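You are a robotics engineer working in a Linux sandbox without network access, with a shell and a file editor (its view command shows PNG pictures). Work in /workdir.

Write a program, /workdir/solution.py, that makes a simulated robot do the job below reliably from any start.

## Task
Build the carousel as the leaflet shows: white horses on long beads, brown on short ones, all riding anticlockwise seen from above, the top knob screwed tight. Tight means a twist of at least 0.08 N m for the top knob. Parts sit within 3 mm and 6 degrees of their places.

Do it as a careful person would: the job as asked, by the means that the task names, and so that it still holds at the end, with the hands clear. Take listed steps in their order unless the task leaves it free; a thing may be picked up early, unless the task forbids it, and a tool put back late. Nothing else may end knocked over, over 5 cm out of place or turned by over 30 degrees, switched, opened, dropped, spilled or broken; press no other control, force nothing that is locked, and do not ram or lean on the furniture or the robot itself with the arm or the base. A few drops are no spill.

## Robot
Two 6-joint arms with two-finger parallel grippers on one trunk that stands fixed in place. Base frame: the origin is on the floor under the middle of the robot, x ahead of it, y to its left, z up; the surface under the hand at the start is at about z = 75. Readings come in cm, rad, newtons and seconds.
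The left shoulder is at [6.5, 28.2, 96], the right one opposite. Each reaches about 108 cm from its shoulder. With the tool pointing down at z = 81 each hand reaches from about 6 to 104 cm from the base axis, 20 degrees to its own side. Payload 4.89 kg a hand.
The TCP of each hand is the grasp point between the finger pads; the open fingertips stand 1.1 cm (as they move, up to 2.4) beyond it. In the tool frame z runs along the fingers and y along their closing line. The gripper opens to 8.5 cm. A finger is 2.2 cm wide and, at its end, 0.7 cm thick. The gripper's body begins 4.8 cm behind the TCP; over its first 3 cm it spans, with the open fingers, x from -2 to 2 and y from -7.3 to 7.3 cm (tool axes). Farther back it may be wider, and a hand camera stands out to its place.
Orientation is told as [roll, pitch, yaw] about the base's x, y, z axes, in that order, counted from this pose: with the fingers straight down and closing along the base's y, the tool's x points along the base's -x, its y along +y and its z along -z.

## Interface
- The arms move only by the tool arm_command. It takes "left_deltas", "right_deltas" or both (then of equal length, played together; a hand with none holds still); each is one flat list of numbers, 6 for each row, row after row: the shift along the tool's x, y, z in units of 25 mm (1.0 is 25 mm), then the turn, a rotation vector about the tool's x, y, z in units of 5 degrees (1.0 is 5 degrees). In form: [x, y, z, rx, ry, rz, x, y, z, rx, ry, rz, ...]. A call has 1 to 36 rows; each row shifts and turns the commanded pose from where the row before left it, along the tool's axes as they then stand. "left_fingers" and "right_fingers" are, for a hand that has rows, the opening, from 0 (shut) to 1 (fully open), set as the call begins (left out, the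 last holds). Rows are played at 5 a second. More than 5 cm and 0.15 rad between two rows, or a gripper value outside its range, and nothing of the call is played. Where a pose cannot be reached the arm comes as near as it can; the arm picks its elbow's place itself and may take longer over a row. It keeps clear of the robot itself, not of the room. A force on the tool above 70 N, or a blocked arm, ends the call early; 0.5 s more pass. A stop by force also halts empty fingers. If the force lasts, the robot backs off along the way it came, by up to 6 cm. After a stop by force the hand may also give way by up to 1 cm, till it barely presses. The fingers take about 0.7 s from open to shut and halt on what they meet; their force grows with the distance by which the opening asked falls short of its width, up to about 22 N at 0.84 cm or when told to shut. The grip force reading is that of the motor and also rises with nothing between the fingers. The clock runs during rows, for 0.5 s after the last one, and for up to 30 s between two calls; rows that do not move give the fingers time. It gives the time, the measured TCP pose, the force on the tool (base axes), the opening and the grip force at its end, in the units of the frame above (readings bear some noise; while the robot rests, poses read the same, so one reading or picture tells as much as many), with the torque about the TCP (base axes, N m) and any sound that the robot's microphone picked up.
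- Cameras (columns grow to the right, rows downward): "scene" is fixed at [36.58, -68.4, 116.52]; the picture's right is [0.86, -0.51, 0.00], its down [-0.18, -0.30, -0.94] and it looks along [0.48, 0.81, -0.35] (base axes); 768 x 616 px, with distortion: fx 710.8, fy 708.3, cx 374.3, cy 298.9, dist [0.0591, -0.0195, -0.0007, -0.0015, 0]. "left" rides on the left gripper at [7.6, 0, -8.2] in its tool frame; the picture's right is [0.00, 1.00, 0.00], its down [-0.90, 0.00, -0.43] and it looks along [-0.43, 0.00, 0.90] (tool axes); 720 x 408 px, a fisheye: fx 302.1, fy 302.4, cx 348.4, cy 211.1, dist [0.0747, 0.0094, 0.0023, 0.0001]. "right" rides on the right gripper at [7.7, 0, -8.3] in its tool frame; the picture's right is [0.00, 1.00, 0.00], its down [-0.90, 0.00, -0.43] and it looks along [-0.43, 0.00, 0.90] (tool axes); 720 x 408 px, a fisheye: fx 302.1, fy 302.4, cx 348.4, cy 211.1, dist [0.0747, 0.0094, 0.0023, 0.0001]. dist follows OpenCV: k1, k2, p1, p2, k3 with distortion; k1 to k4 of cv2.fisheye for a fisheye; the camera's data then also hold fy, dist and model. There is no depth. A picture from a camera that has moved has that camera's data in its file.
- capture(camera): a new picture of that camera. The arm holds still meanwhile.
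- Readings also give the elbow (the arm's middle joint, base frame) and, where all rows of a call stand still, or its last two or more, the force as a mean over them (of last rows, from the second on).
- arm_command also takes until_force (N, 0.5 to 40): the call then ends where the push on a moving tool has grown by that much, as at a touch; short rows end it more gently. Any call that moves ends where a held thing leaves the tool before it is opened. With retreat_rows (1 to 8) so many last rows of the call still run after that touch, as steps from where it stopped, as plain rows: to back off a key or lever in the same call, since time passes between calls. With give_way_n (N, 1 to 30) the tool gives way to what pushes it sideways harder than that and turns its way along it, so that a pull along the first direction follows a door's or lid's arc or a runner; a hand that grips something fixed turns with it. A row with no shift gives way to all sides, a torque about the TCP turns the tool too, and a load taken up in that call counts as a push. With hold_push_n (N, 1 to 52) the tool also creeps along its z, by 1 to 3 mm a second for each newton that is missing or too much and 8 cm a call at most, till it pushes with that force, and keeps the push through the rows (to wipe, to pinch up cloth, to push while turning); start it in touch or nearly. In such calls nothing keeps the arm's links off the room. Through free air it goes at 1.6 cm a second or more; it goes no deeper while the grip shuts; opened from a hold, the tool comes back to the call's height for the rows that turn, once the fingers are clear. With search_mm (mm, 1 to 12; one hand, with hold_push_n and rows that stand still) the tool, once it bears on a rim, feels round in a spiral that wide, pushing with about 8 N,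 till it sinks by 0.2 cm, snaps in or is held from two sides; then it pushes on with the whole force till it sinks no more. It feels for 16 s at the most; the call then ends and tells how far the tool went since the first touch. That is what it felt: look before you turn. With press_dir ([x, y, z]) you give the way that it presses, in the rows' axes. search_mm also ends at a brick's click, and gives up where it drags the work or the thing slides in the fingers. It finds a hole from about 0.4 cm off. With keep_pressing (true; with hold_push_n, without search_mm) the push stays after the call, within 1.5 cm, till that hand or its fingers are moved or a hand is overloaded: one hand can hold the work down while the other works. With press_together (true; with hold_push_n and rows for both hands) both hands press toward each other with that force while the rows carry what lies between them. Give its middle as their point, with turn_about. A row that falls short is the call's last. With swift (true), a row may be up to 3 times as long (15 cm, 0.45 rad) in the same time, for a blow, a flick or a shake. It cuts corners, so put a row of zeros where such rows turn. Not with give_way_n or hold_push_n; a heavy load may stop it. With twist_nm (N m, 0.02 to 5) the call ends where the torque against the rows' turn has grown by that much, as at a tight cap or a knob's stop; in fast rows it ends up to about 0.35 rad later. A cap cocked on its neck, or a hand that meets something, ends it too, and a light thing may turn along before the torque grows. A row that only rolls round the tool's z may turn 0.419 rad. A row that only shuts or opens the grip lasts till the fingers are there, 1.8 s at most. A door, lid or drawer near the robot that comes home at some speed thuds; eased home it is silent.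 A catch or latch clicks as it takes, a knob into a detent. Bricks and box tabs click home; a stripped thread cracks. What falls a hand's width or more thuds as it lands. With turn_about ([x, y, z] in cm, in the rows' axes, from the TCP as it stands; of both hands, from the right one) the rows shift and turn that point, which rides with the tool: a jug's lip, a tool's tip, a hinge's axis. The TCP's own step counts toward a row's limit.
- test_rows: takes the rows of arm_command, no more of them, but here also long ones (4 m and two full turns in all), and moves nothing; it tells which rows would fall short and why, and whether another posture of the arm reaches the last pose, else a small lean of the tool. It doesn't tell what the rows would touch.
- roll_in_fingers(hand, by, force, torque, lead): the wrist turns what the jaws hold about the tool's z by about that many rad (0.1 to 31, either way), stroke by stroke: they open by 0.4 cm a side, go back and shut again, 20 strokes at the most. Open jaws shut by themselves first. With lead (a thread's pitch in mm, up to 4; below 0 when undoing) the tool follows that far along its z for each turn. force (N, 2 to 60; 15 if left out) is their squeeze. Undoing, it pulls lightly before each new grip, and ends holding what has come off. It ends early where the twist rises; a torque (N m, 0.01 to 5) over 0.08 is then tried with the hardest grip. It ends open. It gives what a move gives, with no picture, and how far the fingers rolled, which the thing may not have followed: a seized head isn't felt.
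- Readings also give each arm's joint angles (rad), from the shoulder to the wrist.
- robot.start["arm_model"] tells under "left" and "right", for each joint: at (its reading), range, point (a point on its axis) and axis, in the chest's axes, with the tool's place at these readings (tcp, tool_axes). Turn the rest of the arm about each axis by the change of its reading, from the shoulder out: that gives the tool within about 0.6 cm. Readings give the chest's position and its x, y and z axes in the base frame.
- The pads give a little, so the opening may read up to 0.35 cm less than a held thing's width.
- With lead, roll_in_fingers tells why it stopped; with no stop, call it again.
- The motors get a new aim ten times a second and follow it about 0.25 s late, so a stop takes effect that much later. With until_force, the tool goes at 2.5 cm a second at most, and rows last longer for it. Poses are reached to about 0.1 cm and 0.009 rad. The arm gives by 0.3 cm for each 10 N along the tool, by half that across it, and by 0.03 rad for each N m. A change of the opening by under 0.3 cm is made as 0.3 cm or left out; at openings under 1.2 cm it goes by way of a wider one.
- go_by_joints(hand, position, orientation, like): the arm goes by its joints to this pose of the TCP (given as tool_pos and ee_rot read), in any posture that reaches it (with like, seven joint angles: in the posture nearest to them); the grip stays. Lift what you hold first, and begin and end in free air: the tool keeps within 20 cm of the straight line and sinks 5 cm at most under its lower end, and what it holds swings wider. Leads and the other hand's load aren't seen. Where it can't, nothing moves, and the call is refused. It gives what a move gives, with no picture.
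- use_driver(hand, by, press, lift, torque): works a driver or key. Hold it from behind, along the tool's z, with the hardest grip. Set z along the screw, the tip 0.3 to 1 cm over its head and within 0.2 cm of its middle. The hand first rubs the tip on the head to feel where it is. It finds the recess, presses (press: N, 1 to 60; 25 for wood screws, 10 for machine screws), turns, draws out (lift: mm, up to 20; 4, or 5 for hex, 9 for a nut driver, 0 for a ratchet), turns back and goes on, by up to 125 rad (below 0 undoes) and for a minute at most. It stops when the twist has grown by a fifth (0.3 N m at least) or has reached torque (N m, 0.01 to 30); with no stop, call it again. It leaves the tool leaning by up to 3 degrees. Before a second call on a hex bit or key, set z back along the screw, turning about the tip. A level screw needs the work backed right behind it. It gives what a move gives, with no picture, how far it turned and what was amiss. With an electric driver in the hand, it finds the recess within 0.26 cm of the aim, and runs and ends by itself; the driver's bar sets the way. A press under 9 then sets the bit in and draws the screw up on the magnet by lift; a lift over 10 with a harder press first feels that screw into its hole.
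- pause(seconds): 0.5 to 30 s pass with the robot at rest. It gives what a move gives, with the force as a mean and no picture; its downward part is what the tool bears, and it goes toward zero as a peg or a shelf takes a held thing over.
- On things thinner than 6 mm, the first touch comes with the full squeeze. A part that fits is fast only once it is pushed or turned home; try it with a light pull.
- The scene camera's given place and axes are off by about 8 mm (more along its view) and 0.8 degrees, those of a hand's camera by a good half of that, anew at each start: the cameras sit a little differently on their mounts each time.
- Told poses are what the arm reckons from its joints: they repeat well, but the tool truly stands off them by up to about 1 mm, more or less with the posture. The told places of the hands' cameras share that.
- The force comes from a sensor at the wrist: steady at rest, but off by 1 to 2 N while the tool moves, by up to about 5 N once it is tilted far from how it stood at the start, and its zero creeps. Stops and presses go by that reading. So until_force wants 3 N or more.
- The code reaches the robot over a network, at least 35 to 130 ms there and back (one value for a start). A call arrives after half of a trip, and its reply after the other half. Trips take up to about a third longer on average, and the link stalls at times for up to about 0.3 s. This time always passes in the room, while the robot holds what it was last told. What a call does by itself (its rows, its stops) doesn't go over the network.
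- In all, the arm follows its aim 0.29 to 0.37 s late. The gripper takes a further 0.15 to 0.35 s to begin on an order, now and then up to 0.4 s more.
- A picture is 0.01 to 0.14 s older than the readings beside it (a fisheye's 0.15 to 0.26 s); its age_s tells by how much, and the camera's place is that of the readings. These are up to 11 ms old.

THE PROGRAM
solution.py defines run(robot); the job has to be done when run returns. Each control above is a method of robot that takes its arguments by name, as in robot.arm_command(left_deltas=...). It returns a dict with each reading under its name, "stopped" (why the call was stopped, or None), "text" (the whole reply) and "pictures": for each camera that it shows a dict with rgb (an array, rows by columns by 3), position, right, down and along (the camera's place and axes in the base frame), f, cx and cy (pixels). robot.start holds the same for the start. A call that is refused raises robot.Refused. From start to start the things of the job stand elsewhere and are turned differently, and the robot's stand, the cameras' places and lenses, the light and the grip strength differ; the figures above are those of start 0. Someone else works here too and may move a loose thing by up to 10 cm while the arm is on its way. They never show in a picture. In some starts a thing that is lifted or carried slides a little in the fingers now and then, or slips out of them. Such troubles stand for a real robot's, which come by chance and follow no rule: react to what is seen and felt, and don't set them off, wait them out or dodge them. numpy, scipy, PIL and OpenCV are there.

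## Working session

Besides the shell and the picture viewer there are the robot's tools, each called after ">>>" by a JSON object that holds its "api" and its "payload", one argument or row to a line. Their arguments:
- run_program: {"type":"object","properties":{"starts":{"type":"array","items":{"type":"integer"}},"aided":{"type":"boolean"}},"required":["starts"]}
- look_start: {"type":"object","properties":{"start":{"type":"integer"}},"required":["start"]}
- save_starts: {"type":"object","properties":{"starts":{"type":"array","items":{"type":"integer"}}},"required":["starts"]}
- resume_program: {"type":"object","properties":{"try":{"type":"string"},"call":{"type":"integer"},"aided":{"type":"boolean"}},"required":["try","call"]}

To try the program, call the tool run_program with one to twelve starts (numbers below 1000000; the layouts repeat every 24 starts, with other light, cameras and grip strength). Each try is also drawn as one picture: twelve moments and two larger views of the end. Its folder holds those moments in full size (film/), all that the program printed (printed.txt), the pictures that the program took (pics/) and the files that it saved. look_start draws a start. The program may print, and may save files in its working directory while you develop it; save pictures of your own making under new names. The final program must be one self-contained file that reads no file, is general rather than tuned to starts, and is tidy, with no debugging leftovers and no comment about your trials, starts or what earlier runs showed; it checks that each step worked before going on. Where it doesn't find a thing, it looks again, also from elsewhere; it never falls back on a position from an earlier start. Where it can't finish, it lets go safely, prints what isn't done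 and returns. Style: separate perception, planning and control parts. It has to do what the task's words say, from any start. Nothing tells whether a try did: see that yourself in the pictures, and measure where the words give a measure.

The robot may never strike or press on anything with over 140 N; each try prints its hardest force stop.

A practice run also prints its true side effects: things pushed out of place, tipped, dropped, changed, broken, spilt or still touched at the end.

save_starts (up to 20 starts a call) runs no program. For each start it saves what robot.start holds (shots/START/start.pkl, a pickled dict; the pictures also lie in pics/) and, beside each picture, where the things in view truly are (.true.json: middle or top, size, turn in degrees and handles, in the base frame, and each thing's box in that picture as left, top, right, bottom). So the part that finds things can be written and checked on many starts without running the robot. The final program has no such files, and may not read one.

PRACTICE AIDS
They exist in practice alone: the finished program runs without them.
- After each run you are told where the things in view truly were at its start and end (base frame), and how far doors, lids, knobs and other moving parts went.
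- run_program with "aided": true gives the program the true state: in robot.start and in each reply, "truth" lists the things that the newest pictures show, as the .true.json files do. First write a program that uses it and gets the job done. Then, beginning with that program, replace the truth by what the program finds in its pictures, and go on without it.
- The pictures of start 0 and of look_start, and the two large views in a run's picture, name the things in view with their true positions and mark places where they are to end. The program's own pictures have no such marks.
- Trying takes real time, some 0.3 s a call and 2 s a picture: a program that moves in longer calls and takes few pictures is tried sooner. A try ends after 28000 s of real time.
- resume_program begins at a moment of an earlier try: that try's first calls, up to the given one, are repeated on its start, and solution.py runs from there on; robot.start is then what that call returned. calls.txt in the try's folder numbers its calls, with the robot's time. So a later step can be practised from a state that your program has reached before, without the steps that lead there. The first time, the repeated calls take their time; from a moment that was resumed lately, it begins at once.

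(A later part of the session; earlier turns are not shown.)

>>> {"api": "run_program", "payload": {
  "starts": [0,7,11,14,20,22]
}}

```text
start 0: the program ran to its end; ended at 19 s after 28 calls; force stops 0; side effects: none; picture: runs/004_start0/film.png
truly, at the start (base frame, cm): carousel deck middle [89.3, 34.7, 77.6], turned 143.0 degrees; centre column middle [66.6, 23.4, 80.1], turned -167.0 degrees; striped canopy middle [86.5, -23.0, 78.1], turned -90.0 degrees; carousel pole middle [74.0, 29.5, 81.2], turned -90.0 degrees; long bead middle [98.8, 11.5, 76.5], turned 108.0 degrees; carousel horse middle [71.8, -3.9, 78.7], turned 84.0 degrees; carousel pole middle [74.0, 24.5, 81.2], turned -90.0 degrees; short bead middle [98.1, -11.5, 75.7], turned -91.0 degrees; carousel horse middle [79.9, 16.2, 78.7], turned -61.0 degrees; carousel pole middle [74.0, 19.5, 81.2], turned -90.0 degrees; long bead middle [64.3, -25.3, 77.4], turned 178.0 degrees; carousel horse middle [66.4, 9.0, 78.7], turned -15.0 degrees; carousel pole middle [74.0, 14.5, 81.2], turned -90.0 degrees; short bead middle [69.6, 2.6, 76.6], turned -30.0 degrees; carousel horse middle [67.7, 15.1, 78.7], turned 40.0 degrees; top knob middle [74.0, -26.5, 77.8], turned -90.0 degrees
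truly, at the end (base frame, cm): carousel deck middle [89.3, 34.7, 77.6], turned 143.0 degrees; centre column middle [66.6, 23.4, 80.1], turned -167.0 degrees; striped canopy middle [86.5, -23.0, 78.1], turned -90.0 degrees; carousel pole middle [74.0, 29.5, 81.2], turned -90.0 degrees; long bead middle [98.8, 11.5, 76.5], turned 108.0 degrees; carousel horse middle [71.8, -3.9, 78.7], turned 84.0 degrees; carousel pole middle [74.0, 24.5, 81.2], turned -90.0 degrees; short bead middle [98.1, -11.5, 75.7], turned -91.0 degrees; carousel horse middle [79.9, 16.2, 78.7], turned -61.0 degrees; carousel pole middle [74.0, 19.5, 81.2], turned -90.0 degrees; long bead middle [64.3, -25.3, 77.4], turned 178.0 degrees; carousel horse middle [66.4, 9.0, 78.7], turned -15.0 degrees; carousel pole middle [74.0, 14.5, 81.2], turned -90.0 degrees; short bead middle [69.6, 2.6, 76.6], turned -30.0 degrees; carousel horse middle [67.7, 15.1, 78.7], turned 40.0 degrees; top knob middle [74.0, -26.5, 77.8], turned -90.0 degrees
t64(11.928304945156654)) [0.148, 0.688, 0.0, 1.096, 2.265, 1.482, 0.265]
[80, 26, 102] l t 7.1 [80.09, 26.08, 102.01] [0.136, -0.117, -0.882] F [1.1, 0.0, 1.4] [-0.01, 0.17, -0.01] w 8.51 0.0 None 6.5s
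[80, -26, 102] r t 7.1 [79.95, -26.04, 102.02] [-0.136, -0.115, 0.88] F [0.2, 0.0, 0.8] [-0.02, 0.03, -0.03] w 8.51 0.1 None 6.5s
(array([ 0.035,  0.548,  1.235,  1.962,  1.574, -0.839]), np.float64(15.06440014703766)) [0.035, 0.548, 0.0, 1.236, 1.962, 1.574, -0.84]
[74, 24, 100] l t 9.3 [73.92, 23.99, 100.06] [-0.003, 0.005, -1.75] F [0.6, -0.7, 0.7] [0.12, 0.09, -0.01] w 8.51 0.0 None 4.8s
[74, -24, 100] r t 9.3 [74.01, -23.99, 100.02] [0.0, 0.0, 1.742] F [-0.1, 0.1, 0.5] [-0.01, -0.01, -0.01] w 8.51 0.1 None 4.8s
(array([ 0.069,  0.513,  1.283,  1.793,  1.576, -1.681]), np.float64(16.215412999003505)) [0.07, 0.513, 0.0, 1.283, 1.792, 1.578, -1.681]
[70, 22, 104] l t 11.6 [70.03, 22.01, 103.98] [-0.001, 0.0, -2.789] F [1.0, -0.2, -0.1] [0.03, 0.15, -0.01] w 8.51 0.0 None 5.1s
[70, -22, 104] r t 11.6 [69.99, -21.99, 103.99] [0.005, 0.004, 2.794] F [-0.2, 0.7, -0.4] [-0.1, -0.04, -0.01] w 8.51 0.1 None 5.1s
(array([ 0.102,  0.415,  1.328,  1.743,  1.572, -2.687]), np.float64(17.334815593820096)) [0.101, 0.415, 0.0, 1.328, 1.742, 1.573, -2.686]
[82, 20, 102] l t 13.3 [81.99, 20.04, 101.99] [0.354, 0.389, -2.725] F [0.3, 1.6, 1.1] [-0.2, 0.1, -0.14] w 8.51 0.0 None 3.9s
[82, -20, 102] r t 13.3 [82.0, -19.98, 101.97] [-0.357, 0.387, 2.721] F [1.6, 1.4, -1.4] [-0.18, 0.05, -0.07] w 8.51 0.2 None 3.9s
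(array([ 0.067,  0.51 ,  1.451,  2.463,  1.429, -2.692]), np.float64(20.535532132446754)) [0.066, 0.51, 0.0, 1.452, 2.464, 1.428, -2.691]
zero l t 14.2 [82.01, 20.0, 102.04] [0.36, 0.393, -2.723] F [0.6, 1.2, 1.7] [-0.12, 0.19, -0.13] w 8.51 0.1 None 2.0s
zero l t 15.1 [82.01, 20.0, 102.04] [0.36, 0.393, -2.723] F [0.4, 1.0, 1.4] [-0.11, 0.15, -0.11] w 8.51 0.1 None 2.2s
zero l t 15.9 [82.01, 20.0, 102.04] [0.36, 0.393, -2.723] F [0.4, 0.7, 1.2] [-0.09, 0.13, -0.09] w 8.51 0.1 None 2.0s
small l t 16.8 [82.01, 20.0, 102.04] [0.36, 0.393, -2.723] F [0.3, 0.9, 1.4] [-0.1, 0.14, -0.1] w 8.51 0.0 None 2.2s
small l t 17.6 [82.04, 19.85, 102.06] [0.36, 0.393, -2.723] F [0.8, 1.2, 1.4] [-0.13, 0.2, -0.12] w 8.51 0.0 None 2.1s
small l t 18.5 [82.04, 19.85, 102.05] [0.36, 0.393, -2.723] F [0.9, 0.7, 1.6] [-0.07, 0.22, -0.1] w 8.51 0.1 None 1.7s
small l t 19.4 [82.04, 19.85, 102.05] [0.36, 0.393, -2.723] F [1.0, 0.8, 1.5] [-0.09, 0.22, -0.11] w 8.51 0.0 None 3.2s
end 12:55:20

start 7: the program ran to its end; ended at 20 s after 28 calls; force stops 0; side effects: none; picture: runs/004_start7/film.png
truly, at the start (base frame, cm): carousel deck middle [86.5, 22.0, 77.6], turned -90.0 degrees; centre column middle [70.3, 10.7, 80.1], turned -63.0 degrees; striped canopy middle [86.5, -33.0, 78.1], turned -90.0 degrees; carousel pole middle [74.0, 19.5, 81.2], turned -90.0 degrees; long bead middle [96.2, -12.8, 76.5], turned 97.0 degrees; carousel horse middle [68.0, -17.4, 78.7], turned 33.0 degrees; carousel pole middle [74.0, 14.5, 81.2], turned -90.0 degrees; short bead middle [97.1, -17.2, 75.8], turned 96.0 degrees; carousel horse middle [67.3, -23.9, 78.7], turned 7.0 degrees; carousel pole middle [74.0, 9.5, 81.2], turned -90.0 degrees; long bead middle [65.3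, -33.1, 77.4], turned -59.0 degrees; carousel horse middle [98.5, 7.0, 75.7], turned -118.0 degrees; carousel pole middle [74.0, 4.5, 81.2], turned -90.0 degrees; short bead middle [89.3, 4.9, 76.6], turned 155.0 degrees; carousel horse middle [70.7, -10.3, 78.7], turned -136.0 degrees; top knob middle [74.0, -36.5, 77.8], turned -90.0 degrees
truly, at the end (base frame, cm): carousel deck middle [86.5, 22.0, 77.6], turned -90.0 degrees; centre column middle [70.3, 10.7, 80.1], turned -63.0 degrees; striped canopy middle [86.5, -33.0, 78.1], turned -90.0 degrees; carousel pole middle [74.0, 19.5, 81.2], turned -90.0 degrees; long bead middle [96.2, -12.8, 76.5], turned 97.0 degrees; carousel horse middle [68.0, -17.4, 78.7], turned 33.0 degrees; carousel pole middle [74.0, 14.5, 81.2], turned -90.0 degrees; short bead middle [97.1, -17.2, 75.8], turned 96.0 degrees; carousel horse middle [67.3, -23.9, 78.7], turned 7.0 degrees; carousel pole middle [74.0, 9.5, 81.2], turned -90.0 degrees; long bead middle [65.3, -33.1, 77.4], turned -59.0 degrees; carousel horse middle [98.5, 7.0, 75.7], turned -118.0 degrees; carousel pole middle [74.0, 4.5, 81.2], turned -90.0 degrees; short bead middle [89.3, 4.9, 76.6], turned 155.0 degrees; carousel horse middle [70.7, -10.3, 78.7], turned -136.0 degrees; top knob middle [74.0, -36.5, 77.8], turned -90.0 degrees
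p.float64(11.982502144960364)) [0.147, 0.684, 0.0, 1.098, 2.262, 1.475, 0.257]
[80, 26, 102] l t 7.3 [80.01, 26.04, 102.04] [0.136, -0.115, -0.883] F [0.4, 0.1, 0.8] [0.01, 0.07, 0.01] w 8.5 0.0 None 5.9s
[80, -26, 102] r t 7.3 [80.03, -26.05, 102.03] [-0.133, -0.114, 0.885] F [-0.4, -0.2, 0.3] [0.04, -0.05, 0.03] w 8.5 0.1 None 5.9s
(array([ 0.036,  0.546,  1.236,  1.96 ,  1.575, -0.84 ]), np.float64(15.075942439766905)) [0.037, 0.546, 0.0, 1.236, 1.962, 1.576, -0.84]
[74, 24, 100] l t 9.5 [74.04, 23.95, 99.98] [0.002, -0.002, -1.747] F [0.1, 0.3, 0.3] [-0.01, 0.0, 0.01] w 8.5 0.0 None 5.4s
[74, -24, 100] r t 9.5 [74.0, -23.98, 99.91] [0.0, 0.004, 1.745] F [0.2, 0.0, 0.7] [0.01, 0.01, 0.03] w 8.5 0.1 None 5.4s
(array([ 0.067,  0.513,  1.286,  1.801,  1.569, -1.68 ]), np.float64(16.27537359515142)) [0.068, 0.513, 0.0, 1.285, 1.801, 1.569, -1.681]
[70, 22, 104] l t 12.0 [70.05, 21.93, 104.03] [-0.002, 0.003, -2.794] F [0.0, 0.5, -0.1] [-0.05, 0.0, -0.02] w 8.5 0.1 None 7.2s
[70, -22, 104] r t 12.0 [70.03, -22.01, 104.0] [-0.002, 0.002, 2.792] F [0.5, -0.2, -0.2] [0.03, 0.06, 0.02] w 8.5 0.0 None 7.2s
(array([ 0.104,  0.414,  1.328,  1.744,  1.574, -2.69 ]), np.float64(17.321314065845712)) [0.103, 0.414, 0.0, 1.328, 1.744, 1.573, -2.69]
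[82, 20, 102] l t 13.9 [81.9, 20.14, 101.9] [0.351, 0.387, -2.717] F [1.5, 0.6, 0.7] [-0.06, 0.22, -0.06] w 8.5 0.1 None 5.5s
[82, -20, 102] r t 13.9 [82.0, -20.03, 102.01] [-0.353, 0.393, 2.721] F [-1.0, 0.6, -0.2] [-0.05, -0.18, -0.01] w 8.5 0.0 None 5.5s
(array([ 0.068,  0.509,  1.454,  2.462,  1.435, -2.684]), np.float64(20.606222632315884)) [0.068, 0.51, 0.0, 1.454, 2.463, 1.435, -2.686]
zero l t 14.9 [81.93, 20.15, 101.96] [0.354, 0.389, -2.718] F [1.6, 0.4, 0.8] [-0.01, 0.23, -0.05] w 8.5 0.1 None 2.4s
zero l t 15.8 [81.93, 20.15, 101.96] [0.354, 0.389, -2.718] F [1.8, 0.7, 0.7] [-0.05, 0.25, -0.08] w 8.5 0.1 None 2.8s
zero l t 16.7 [81.93, 20.15, 101.96] [0.354, 0.389, -2.718] F [1.7, 0.7, 0.8] [-0.04, 0.25, -0.08] w 8.5 0.1 None 2.0s
small l t 17.6 [82.01, 20.08, 101.98] [0.354, 0.389, -2.718] F [1.4, 0.2, 1.3] [0.03, 0.26, -0.03] w 8.5 0.1 None 2.5s
small l t 18.4 [82.01, 20.09, 101.99] [0.354, 0.389, -2.718] F [1.7, 0.5, 1.0] [-0.01, 0.28, -0.07] w 8.5 0.1 None 2.6s
small l t 19.3 [81.99, 19.99, 101.99] [0.354, 0.389, -2.718] F [1.4, 0.8, 0.9] [-0.08, 0.23, -0.07] w 8.5 0.2 None 2.8s
small l t 20.2 [82.07, 19.94, 101.98] [0.354, 0.389, -2.718] F [2.0, 0.9, 0.5] [-0.09, 0.28, -0.09] w 8.5 0.0 None 4.7s
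end 12:53:39

start 11: the program ran to its end; ended at 20 s after 28 calls; force stops 0; side effects: none; picture: runs/004_start11/film.png
truly, at the start (base frame, cm): carousel deck middle [93.6, 24.1, 77.6], turned -78.0 degrees; centre column middle [71.5, 0.4, 80.1], turned 54.0 degrees; striped canopy middle [91.5, -33.0, 78.1], turned -90.0 degrees; carousel pole middle [79.0, 19.5, 81.2], turned -90.0 degrees; long bead middle [90.8, -16.9, 77.4], turned -121.0 degrees; carousel horse middle [75.7, -10.9, 78.7], turned -3.0 degrees; carousel pole middle [79.0, 14.5, 81.2], turned -90.0 degrees; short bead middle [70.5, -14.5, 76.6], turned -28.0 degrees; carousel horse middle [95.6, -21.6, 78.7], turned -156.0 degrees; carousel pole middle [79.0, 9.5, 81.2], turned -90.0 degrees; long bead middle [79.0, -30.5, 77.4], turned -90.0 degrees; carousel horse middle [73.8, 21.5, 78.7], turned 112.0 degrees; carousel pole middle [79.0, 4.5, 81.2], turned -90.0 degrees; short bead middle [83.6, -16.5, 76.6], turned -54.0 degrees; carousel horse middle [100.6, 2.9, 78.2], turned -71.0 degrees; top knob middle [79.0, -36.5, 77.8], turned -90.0 degrees
truly, at the end (base frame, cm): carousel deck middle [93.6, 24.1, 77.6], turned -78.0 degrees; centre column middle [71.5, 0.4, 80.1], turned 54.0 degrees; striped canopy middle [91.5, -33.0, 78.1], turned -90.0 degrees; carousel pole middle [79.0, 19.5, 81.2], turned -90.0 degrees; long bead middle [90.8, -16.9, 77.4], turned -121.0 degrees; carousel horse middle [75.7, -10.9, 78.7], turned -3.0 degrees; carousel pole middle [79.0, 14.5, 81.2], turned -90.0 degrees; short bead middle [70.5, -14.5, 76.6], turned -28.0 degrees; carousel horse middle [95.6, -21.6, 78.7], turned -156.0 degrees; carousel pole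 middle [79.0, 9.5, 81.2], turned -90.0 degrees; long bead middle [79.0, -30.5, 77.4], turned -90.0 degrees; carousel horse middle [73.8, 21.5, 78.7], turned 112.0 degrees; carousel pole middle [79.0, 4.5, 81.2], turned -90.0 degrees; short bead middle [83.6, -16.5, 76.6], turned -54.0 degrees; carousel horse middle [100.6, 2.9, 78.2], turned -71.0 degrees; top knob middle [79.0, -36.5, 77.8], turned -90.0 degrees
37046851)) [0.15, 0.682, 0.0, 1.098, 2.265, 1.482, 0.26]
[80, 26, 102] l t 7.3 [80.04, 26.1, 101.98] [0.128, -0.117, -0.878] F [-0.1, -0.9, 0.0] [0.14, -0.03, 0.03] w 8.51 0.1 None 6.5s
[80, -26, 102] r t 7.3 [80.03, -25.97, 102.02] [-0.131, -0.112, 0.881] F [-0.8, -0.3, 0.3] [0.04, -0.08, 0.0] w 8.51 0.1 None 6.5s
(array([ 0.033,  0.549,  1.232,  1.954,  1.569, -0.837]), np.float64(14.991132464071939)) [0.033, 0.548, 0.0, 1.232, 1.953, 1.569, -0.838]
[74, 24, 100] l t 9.7 [74.04, 24.0, 99.96] [0.0, 0.002, -1.751] F [0.3, 0.2, -0.3] [-0.03, 0.05, 0.01] w 8.51 0.1 None 5.7s
[74, -24, 100] r t 9.7 [73.98, -24.03, 99.94] [0.002, 0.0, 1.744] F [0.4, 0.1, -0.1] [0.0, 0.04, 0.01] w 8.51 0.0 None 5.7s
(array([ 0.068,  0.514,  1.284,  1.799,  1.573, -1.683]), np.float64(16.237560641350825)) [0.068, 0.515, 0.0, 1.283, 1.798, 1.573, -1.682]
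[70, 22, 104] l t 12.2 [70.01, 21.91, 103.99] [0.002, 0.007, -2.789] F [0.3, -0.3, -0.3] [0.05, 0.05, 0.0] w 8.51 0.0 None 6.5s
[70, -22, 104] r t 12.2 [70.0, -21.97, 103.98] [0.0, 0.005, 2.793] F [0.4, 0.0, -0.4] [0.02, 0.05, 0.0] w 8.51 0.1 None 6.5s
(array([ 0.104,  0.411,  1.336,  1.754,  1.572, -2.686]), np.float64(17.5160989819001)) [0.103, 0.412, 0.0, 1.333, 1.752, 1.573, -2.686]
[82, 20, 102] l t 13.9 [82.0, 20.12, 101.93] [0.347, 0.385, -2.726] F [-0.4, -0.1, -0.7] [0.0, -0.11, 0.04] w 8.51 0.0 None 4.7s
[82, -20, 102] r t 13.9 [82.04, -20.02, 102.04] [-0.354, 0.388, 2.719] F [-1.4, -1.2, 0.3] [0.13, -0.17, 0.06] w 8.51 0.1 None 4.7s
(array([ 0.067,  0.512,  1.446,  2.453,  1.433, -2.692]), np.float64(20.402161501718133)) [0.068, 0.511, 0.0, 1.447, 2.454, 1.435, -2.691]
zero l t 15.0 [81.99, 20.11, 101.94] [0.347, 0.387, -2.726] F [-0.5, 0.0, -0.3] [0.0, -0.09, 0.03] w 8.51 0.0 None 2.2s
zero l t 15.9 [81.99, 20.11, 101.94] [0.347, 0.387, -2.726] F [-0.8, 0.1, -0.4] [-0.02, -0.13, 0.02] w 8.51 0.1 None 3.0s
zero l t 16.8 [81.99, 20.11, 101.94] [0.347, 0.387, -2.726] F [-0.5, -0.2, -0.1] [0.03, -0.08, 0.03] w 8.51 0.0 None 2.3s
small l t 17.7 [82.03, 20.03, 101.95] [0.347, 0.387, -2.726] F [-0.6, 0.0, -0.4] [-0.02, -0.12, 0.03] w 8.51 0.1 None 2.3s
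small l t 18.6 [82.04, 20.03, 101.94] [0.347, 0.387, -2.726] F [-0.3, -0.2, -0.2] [0.01, -0.07, 0.04] w 8.51 0.1 None 2.4s
small l t 19.5 [82.0, 19.95, 102.03] [0.347, 0.387, -2.726] F [-0.3, 0.2, -0.2] [-0.03, -0.07, 0.0] w 8.51 0.0 None 2.4s
small l t 20.4 [82.07, 19.91, 101.99] [0.347, 0.387, -2.726] F [-0.6, -0.2, -0.6] [0.01, -0.13, 0.03] w 8.51 0.1 None 4.1s
end 12:53:34

start 14: the program ran to its end; ended at 24 s after 28 calls; force stops 0; side effects: none; picture: runs/004_start14/film.png
truly, at the start (base frame, cm): carousel deck middle [94.3, 33.3, 77.6], turned -64.0 degrees; centre column middle [69.1, 18.2, 80.1], turned 42.0 degrees; striped canopy middle [91.5, -23.0, 78.1], turned -90.0 degrees; carousel pole middle [79.0, 29.5, 81.2], turned -90.0 degrees; long bead middle [101.8, -2.5, 75.8], turned 98.0 degrees; carousel horse middle [77.0, -1.4, 78.7], turned 55.0 degrees; carousel pole middle [79.0, 24.5, 81.2], turned -90.0 degrees; short bead middle [103.3, -10.0, 75.7], turned -22.0 degrees; carousel horse middle [74.7, -11.8, 78.7], turned 30.0 degrees; carousel pole middle [79.0, 19.5, 81.2], turned -90.0 degrees; long bead middle [69.6, -23.5, 77.4], turned 91.0 degrees; carousel horse middle [69.0, 31.3, 78.7], turned -34.0 degrees; carousel pole middle [79.0, 14.5, 81.2], turned -90.0 degrees; short bead middle [90.8, -6.2, 76.6], turned -172.0 degrees; carousel horse middle [72.8, 4.2, 78.7], turned 168.0 degrees; top knob middle [79.0, -26.5, 77.8], turned -90.0 degrees
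truly, at the end (base frame, cm): carousel deck middle [94.3, 33.3, 77.6], turned -64.0 degrees; centre column middle [69.1, 18.2, 80.1], turned 42.0 degrees; striped canopy middle [91.5, -23.0, 78.1], turned -90.0 degrees; carousel pole middle [79.0, 29.5, 81.2], turned -90.0 degrees; long bead middle [101.8, -2.5, 75.8], turned 98.0 degrees; carousel horse middle [77.0, -1.4, 78.7], turned 55.0 degrees; carousel pole middle [79.0, 24.5, 81.2], turned -90.0 degrees; short bead middle [103.3, -10.0, 75.7], turned -22.0 degrees; carousel horse middle [74.7, -11.8, 78.7], turned 30.0 degrees; carousel pole middle [79.0, 19.5, 81.2], turned -90.0 degrees; long bead middle [69.6, -23.5, 77.4], turned 91.0 degrees; carousel horse middle [69.0, 31.3, 78.7], turned -34.0 degrees; carousel pole middle [79.0, 14.5, 81.2], turned -90.0 degrees; short bead middle [90.8, -6.2, 76.6], turned -172.0 degrees; carousel horse middle [72.8, 4.2, 78.7], turned 168.0 degrees; top knob middle [79.0, -26.5, 77.8], turned -90.0 degrees
at64(11.936671444847917)) [0.148, 0.684, 0.0, 1.096, 2.26, 1.48, 0.26]
[80, 26, 102] l t 9.8 [80.07, 26.07, 101.97] [0.129, -0.115, -0.886] F [0.5, -0.3, 1.0] [0.03, 0.11, 0.0] w 8.52 0.0 None 6.6s
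[80, -26, 102] r t 9.8 [80.03, -26.04, 102.05] [-0.14, -0.113, 0.88] F [0.0, 0.1, 0.2] [-0.03, 0.04, 0.0] w 8.52 0.0 None 6.6s
(array([ 0.034,  0.55 ,  1.23 ,  1.953,  1.57 , -0.845]), np.float64(14.943740868547195)) [0.033, 0.55, 0.0, 1.229, 1.953, 1.571, -0.845]
[74, 24, 100] l t 12.3 [73.93, 23.93, 99.97] [0.002, 0.003, -1.747] F [-0.4, -0.3, 0.1] [0.04, -0.03, -0.04] w 8.52 0.0 None 5.8s
[74, -24, 100] r t 12.3 [73.96, -23.98, 99.95] [0.001, -0.003, 1.748] F [0.3, -0.3, 0.3] [0.05, 0.03, -0.01] w 8.52 0.1 None 5.8s
(array([ 0.069,  0.511,  1.289,  1.803,  1.574, -1.678]), np.float64(16.36573084678804)) [0.07, 0.511, 0.0, 1.29, 1.803, 1.574, -1.677]
[70, 22, 104] l t 15.0 [70.11, 22.0, 104.02] [0.002, 0.002, -2.793] F [-0.3, 0.2, -0.1] [-0.02, -0.02, -0.02] w 8.52 0.1 None 7.4s
[70, -22, 104] r t 15.0 [70.03, -22.01, 104.02] [-0.004, -0.003, 2.79] F [0.4, -0.4, -0.3] [0.05, 0.07, 0.0] w 8.52 0.2 None 7.4s
(array([ 0.101,  0.414,  1.328,  1.745,  1.57 , -2.692]), np.float64(17.33323071414148)) [0.101, 0.415, 0.0, 1.328, 1.745, 1.571, -2.691]
[82, 20, 102] l t 16.8 [81.9, 20.07, 102.0] [0.353, 0.386, -2.721] F [0.3, -0.4, 1.4] [0.04, 0.12, 0.05] w 8.52 0.1 None 4.0s
[82, -20, 102] r t 16.8 [81.99, -20.0, 102.12] [-0.345, 0.394, 2.728] F [-0.6, -0.4, 1.1] [0.01, 0.0, 0.02] w 8.52 0.0 None 4.0s
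(array([ 0.067,  0.508,  1.452,  2.459,  1.431, -2.688]), np.float64(20.559204900703122)) [0.068, 0.508, 0.0, 1.452, 2.459, 1.431, -2.688]
zero l t 18.1 [81.97, 20.04, 101.97] [0.351, 0.391, -2.721] F [0.7, -0.7, 1.5] [0.08, 0.18, 0.05] w 8.52 0.0 None 2.5s
zero l t 19.1 [81.97, 20.04, 101.97] [0.351, 0.391, -2.721] F [0.3, -0.5, 1.1] [0.06, 0.11, 0.04] w 8.52 0.1 None 5.2s
zero l t 20.1 [81.97, 20.04, 101.97] [0.351, 0.391, -2.721] F [0.6, -0.8, 1.4] [0.09, 0.17, 0.05] w 8.52 0.1 None 3.4s
small l t 21.1 [81.97, 20.04, 101.97] [0.351, 0.391, -2.721] F [0.6, -0.6, 1.2] [0.06, 0.16, 0.04] w 8.52 0.0 None 2.6s
small l t 22.1 [82.01, 19.93, 101.98] [0.351, 0.391, -2.721] F [0.5, -0.7, 2.0] [0.09, 0.2, 0.04] w 8.52 0.1 None 3.3s
small l t 23.1 [82.01, 19.94, 101.98] [0.351, 0.391, -2.721] F [0.5, -0.7, 1.8] [0.08, 0.18, 0.04] w 8.52 0.1 None 2.0s
small l t 24.1 [82.01, 19.94, 101.98] [0.351, 0.391, -2.721] F [0.4, -0.9, 1.7] [0.1, 0.17, 0.06] w 8.52 0.0 None 2.1s
end 12:53:50

start 20: the program ran to its end; ended at 25 s after 28 calls; force stops 0; side effects: none; picture: runs/004_start20/film.png
truly, at the start (base frame, cm): carousel deck middle [89.4, 34.0, 77.6], turned -179.0 degrees; centre column middle [65.8, 20.8, 80.1], turned 101.0 degrees; striped canopy middle [86.5, -23.0, 78.1], turned -90.0 degrees; carousel pole middle [74.0, 29.5, 81.2], turned -90.0 degrees; long bead middle [70.0, -8.7, 77.4], turned -57.0 degrees; carousel horse middle [96.5, 6.5, 77.8], turned 77.0 degrees; carousel pole middle [74.0, 24.5, 81.2], turned -90.0 degrees; short bead middle [96.8, -5.6, 75.8], turned 84.0 degrees; carousel horse middle [69.3, -1.4, 78.7], turned 63.0 degrees; carousel pole middle [74.0, 19.5, 81.2], turned -90.0 degrees; long bead middle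 [74.0, -20.5, 77.4], turned -90.0 degrees; carousel horse middle [87.0, 21.6, 78.7], turned 169.0 degrees; carousel pole middle [74.0, 14.5, 81.2], turned -90.0 degrees; short bead middle [68.5, 4.7, 76.6], turned 150.0 degrees; carousel horse middle [98.2, 17.1, 75.7], turned -102.0 degrees; top knob middle [74.0, -26.5, 77.8], turned -90.0 degrees
truly, at the end (base frame, cm): carousel deck middle [89.4, 34.0, 77.6], turned -179.0 degrees; centre column middle [65.8, 20.8, 80.1], turned 101.0 degrees; striped canopy middle [86.5, -23.0, 78.1], turned -90.0 degrees; carousel pole middle [74.0, 29.5, 81.2], turned -90.0 degrees; long bead middle [70.0, -8.7, 77.4], turned -57.0 degrees; carousel horse middle [96.5, 6.5, 77.8], turned 77.0 degrees; carousel pole middle [74.0, 24.5, 81.2], turned -90.0 degrees; short bead middle [96.8, -5.6, 75.8], turned 84.0 degrees; carousel horse middle [69.3, -1.4, 78.7], turned 63.0 degrees; carousel pole middle [74.0, 19.5, 81.2], turned -90.0 degrees; long bead middle [74.0, -20.5, 77.4], turned -90.0 degrees; carousel horse middle [87.0, 21.6, 78.7], turned 169.0 degrees; carousel pole middle [74.0, 14.5, 81.2], turned -90.0 degrees; short bead middle [68.5, 4.7, 76.6], turned 150.0 degrees; carousel horse middle [98.2, 17.1, 75.7], turned -102.0 degrees; top knob middle [74.0, -26.5, 77.8], turned -90.0 degrees
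at64(11.944496910809761)) [0.147, 0.682, 0.0, 1.098, 2.26, 1.475, 0.255]
[80, 26, 102] l t 10.1 [80.03, 26.04, 101.93] [0.134, -0.117, -0.881] F [0.5, 0.2, 1.3] [-0.03, 0.08, 0.0] w 8.51 0.1 None 5.7s
[80, -26, 102] r t 10.1 [80.1, -26.09, 102.02] [-0.132, -0.112, 0.883] F [0.8, 0.8, -0.1] [-0.1, 0.11, -0.02] w 8.51 0.1 None 5.7s
(array([ 0.035,  0.547,  1.237,  1.962,  1.573, -0.838]), np.float64(15.11007101294716)) [0.035, 0.546, 0.0, 1.237, 1.963, 1.573, -0.84]
[74, 24, 100] l t 12.6 [73.99, 23.99, 99.99] [0.0, 0.001, -1.745] F [0.0, 0.3, 0.3] [-0.03, 0.01, 0.0] w 8.51 0.1 None 5.9s
[74, -24, 100] r t 12.6 [74.06, -23.92, 99.96] [-0.004, 0.007, 1.747] F [0.1, -0.1, 0.4] [0.02, 0.01, 0.0] w 8.51 0.1 None 5.9s
(array([ 0.068,  0.513,  1.285,  1.798,  1.572, -1.677]), np.float64(16.267825235069353)) [0.068, 0.513, 0.0, 1.285, 1.798, 1.573, -1.677]
[70, 22, 104] l t 15.2 [70.02, 21.88, 104.01] [0.002, 0.0, -2.793] F [0.3, 0.2, -0.1] [-0.03, 0.05, 0.01] w 8.51 0.0 None 5.5s
[70, -22, 104] r t 15.2 [70.0, -22.07, 104.01] [-0.003, 0.004, 2.787] F [0.3, 0.0, -0.2] [0.0, 0.03, 0.0] w 8.51 0.2 None 5.5s
(array([ 0.103,  0.414,  1.329,  1.744,  1.569, -2.69 ]), np.float64(17.339492018509816)) [0.103, 0.414, 0.0, 1.328, 1.744, 1.569, -2.69]
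[82, 20, 102] l t 17.3 [81.98, 20.16, 101.98] [0.351, 0.391, -2.721] F [1.4, -0.4, 1.9] [0.11, 0.31, 0.0] w 8.51 0.1 None 4.7s
[82, -20, 102] r t 17.3 [81.95, -19.93, 101.95] [-0.351, 0.389, 2.73] F [0.4, 0.4, -0.5] [-0.02, -0.02, -0.03] w 8.51 0.0 None 4.7s
(array([ 0.067,  0.509,  1.452,  2.464,  1.434, -2.689]), np.float64(20.575824970063813)) [0.068, 0.51, 0.0, 1.452, 2.464, 1.435, -2.688]
zero l t 18.5 [81.96, 20.14, 101.97] [0.351, 0.391, -2.719] F [1.5, -0.3, 2.1] [0.11, 0.33, -0.01] w 8.51 0.0 None 2.3s
zero l t 19.6 [81.96, 20.14, 101.97] [0.351, 0.391, -2.719] F [1.6, -0.4, 2.2] [0.11, 0.35, -0.01] w 8.51 0.1 None 3.5s
zero l t 20.6 [81.96, 20.14, 101.97] [0.351, 0.391, -2.719] F [1.6, -0.6, 2.0] [0.13, 0.35, 0.01] w 8.51 0.1 None 2.1s
small l t 21.6 [82.01, 20.06, 101.95] [0.351, 0.391, -2.719] F [1.3, -0.6, 1.8] [0.14, 0.29, 0.03] w 8.51 0.0 None 2.3s
small l t 22.6 [82.01, 20.06, 101.95] [0.351, 0.391, -2.719] F [1.4, -0.6, 1.9] [0.13, 0.31, 0.02] w 8.51 0.1 None 1.8s
small l t 23.6 [82.07, 19.97, 102.06] [0.351, 0.391, -2.721] F [1.4, 0.1, 1.9] [0.04, 0.31, -0.04] w 8.51 0.0 None 1.8s
small l t 24.6 [82.02, 19.9, 102.06] [0.351, 0.391, -2.719] F [2.0, 0.1, 1.4] [0.05, 0.36, -0.05] w 8.51 0.0 None 3.7s
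end 12:55:22

start 22: the program ran to its end; ended at 20 s after 28 calls; force stops 0; side effects: none; picture: runs/004_start22/film.png
truly, at the start (base frame, cm): carousel deck middle [94.3, 28.5, 77.6], turned -132.0 degrees; centre column middle [76.5, 28.0, 80.1], turned 16.0 degrees; striped canopy middle [91.5, -28.0, 78.1], turned -90.0 degrees; carousel pole middle [79.0, 24.5, 81.2], turned -90.0 degrees; long bead middle [80.3, -17.0, 77.4], turned -124.0 degrees; carousel horse middle [69.2, -17.0, 78.7], turned 45.0 degrees; carousel pole middle [79.0, 19.5, 81.2], turned -90.0 degrees; short bead middle [72.2, 11.3, 76.6], turned -173.0 degrees; carousel horse middle [103.4, -14.7, 75.7], turned -136.0 degrees; carousel pole middle [79.0, 14.5, 81.2], turned -90.0 degrees; long bead middle [69.9, -35.3, 77.4], turned 78.0 degrees; carousel horse middle [101.2, -4.4, 77.8], turned 99.0 degrees; carousel pole middle [79.0, 9.5, 81.2], turned -90.0 degrees; short bead middle [87.8, -17.4, 76.6], turned -138.0 degrees; carousel horse middle [77.2, -0.6, 78.7], turned -23.0 degrees; top knob middle [79.0, -31.5, 77.8], turned -90.0 degrees
truly, at the end (base frame, cm): carousel deck middle [94.3, 28.5, 77.6], turned -132.0 degrees; centre column middle [76.5, 28.0, 80.1], turned 16.0 degrees; striped canopy middle [91.5, -28.0, 78.1], turned -90.0 degrees; carousel pole middle [79.0, 24.5, 81.2], turned -90.0 degrees; long bead middle [80.3, -17.0, 77.4], turned -124.0 degrees; carousel horse middle [69.2, -17.0, 78.7], turned 45.0 degrees; carousel pole middle [79.0, 19.5, 81.2], turned -90.0 degrees; short bead middle [72.2, 11.3, 76.6], turned -173.0 degrees; carousel horse middle [103.4, -14.7, 75.7], turned -136.0 degrees; carousel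 pole middle [79.0, 14.5, 81.2], turned -90.0 degrees; long bead middle [69.9, -35.3, 77.4], turned 78.0 degrees; carousel horse middle [101.2, -4.4, 77.8], turned 99.0 degrees; carousel pole middle [79.0, 9.5, 81.2], turned -90.0 degrees; short bead middle [87.8, -17.4, 76.6], turned -138.0 degrees; carousel horse middle [77.2, -0.6, 78.7], turned -23.0 degrees; top knob middle [79.0, -31.5, 77.8], turned -90.0 degrees
5079568152877)) [0.147, 0.682, 0.0, 1.1, 2.265, 1.475, 0.258]
[80, 26, 102] l t 7.3 [80.02, 25.96, 102.04] [0.133, -0.115, -0.881] F [0.5, 0.2, -0.1] [-0.02, 0.05, 0.0] w 8.52 0.0 None 7.7s
[80, -26, 102] r t 7.3 [79.94, -26.06, 101.96] [-0.14, -0.117, 0.885] F [0.3, -0.8, -0.7] [0.1, 0.0, 0.05] w 8.52 0.1 None 7.7s
(array([ 0.037,  0.548,  1.232,  1.956,  1.574, -0.837]), np.float64(14.99928723004534)) [0.037, 0.548, 0.0, 1.232, 1.955, 1.574, -0.838]
[74, 24, 100] l t 9.6 [74.04, 24.03, 99.99] [-0.003, 0.007, -1.747] F [0.2, 0.0, 0.3] [0.0, 0.03, -0.01] w 8.52 0.0 None 5.8s
[74, -24, 100] r t 9.6 [74.03, -23.97, 99.99] [0.003, 0.0, 1.747] F [1.1, 0.3, 0.1] [-0.03, 0.2, 0.01] w 8.52 0.0 None 5.8s
(array([ 0.069,  0.516,  1.28 ,  1.794,  1.578, -1.678]), np.float64(16.14541614968472)) [0.07, 0.517, 0.0, 1.279, 1.792, 1.578, -1.677]
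[70, 22, 104] l t 12.1 [69.96, 22.07, 104.04] [0.005, -0.003, -2.794] F [-0.2, 0.3, 0.0] [-0.03, -0.02, -0.01] w 8.52 0.0 None 7.3s
[70, -22, 104] r t 12.1 [70.04, -22.01, 104.08] [0.0, -0.002, 2.788] F [0.2, 0.0, -0.4] [0.01, 0.03, 0.01] w 8.52 0.0 None 7.3s
(array([ 0.099,  0.412,  1.331,  1.742,  1.565, -2.695]), np.float64(17.40572336039976)) [0.099, 0.412, 0.0, 1.33, 1.742, 1.566, -2.695]
[82, 20, 102] l t 13.7 [81.99, 19.95, 101.99] [0.353, 0.391, -2.723] F [-0.3, -0.2, -0.6] [0.0, -0.09, 0.03] w 8.52 0.0 None 5.3s
[82, -20, 102] r t 13.7 [81.93, -19.93, 102.02] [-0.352, 0.391, 2.721] F [2.3, -1.2, 0.3] [0.11, 0.27, 0.18] w 8.52 0.1 None 5.3s
(array([ 0.069,  0.51 ,  1.451,  2.465,  1.433, -2.689]), np.float64(20.535307254531645)) [0.07, 0.51, 0.0, 1.45, 2.464, 1.433, -2.69]
zero l t 14.8 [82.02, 20.01, 102.0] [0.356, 0.393, -2.723] F [-1.1, 0.5, -0.9] [-0.09, -0.19, 0.0] w 8.52 0.0 None 2.8s
zero l t 15.7 [82.02, 20.01, 102.0] [0.356, 0.393, -2.723] F [-1.0, 0.4, -1.0] [-0.1, -0.19, 0.01] w 8.52 0.0 None 2.2s
zero l t 16.7 [82.02, 20.01, 102.0] [0.356, 0.393, -2.723] F [-1.1, 0.6, -1.1] [-0.12, -0.22, 0.0] w 8.52 0.1 None 2.6s
small l t 17.6 [82.08, 19.91, 101.97] [0.356, 0.393, -2.723] F [-1.4, 0.5, -0.8] [-0.11, -0.23, 0.02] w 8.52 0.0 None 2.5s
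small l t 18.5 [82.08, 19.92, 101.97] [0.356, 0.393, -2.723] F [-1.0, 0.4, -0.6] [-0.09, -0.17, 0.01] w 8.52 0.1 None 4.1s
small l t 19.4 [82.07, 19.79, 101.98] [0.356, 0.393, -2.723] F [-0.9, 0.2, -1.0] [-0.06, -0.18, 0.02] w 8.52 0.1 None 2.3s
small l t 20.4 [82.07, 19.81, 101.98] [0.356, 0.393, -2.723] F [-0.9, 0.2, -1.2] [-0.06, -0.19, 0.03] w 8.52 0.1 None 2.6s
end 12:53:41
```

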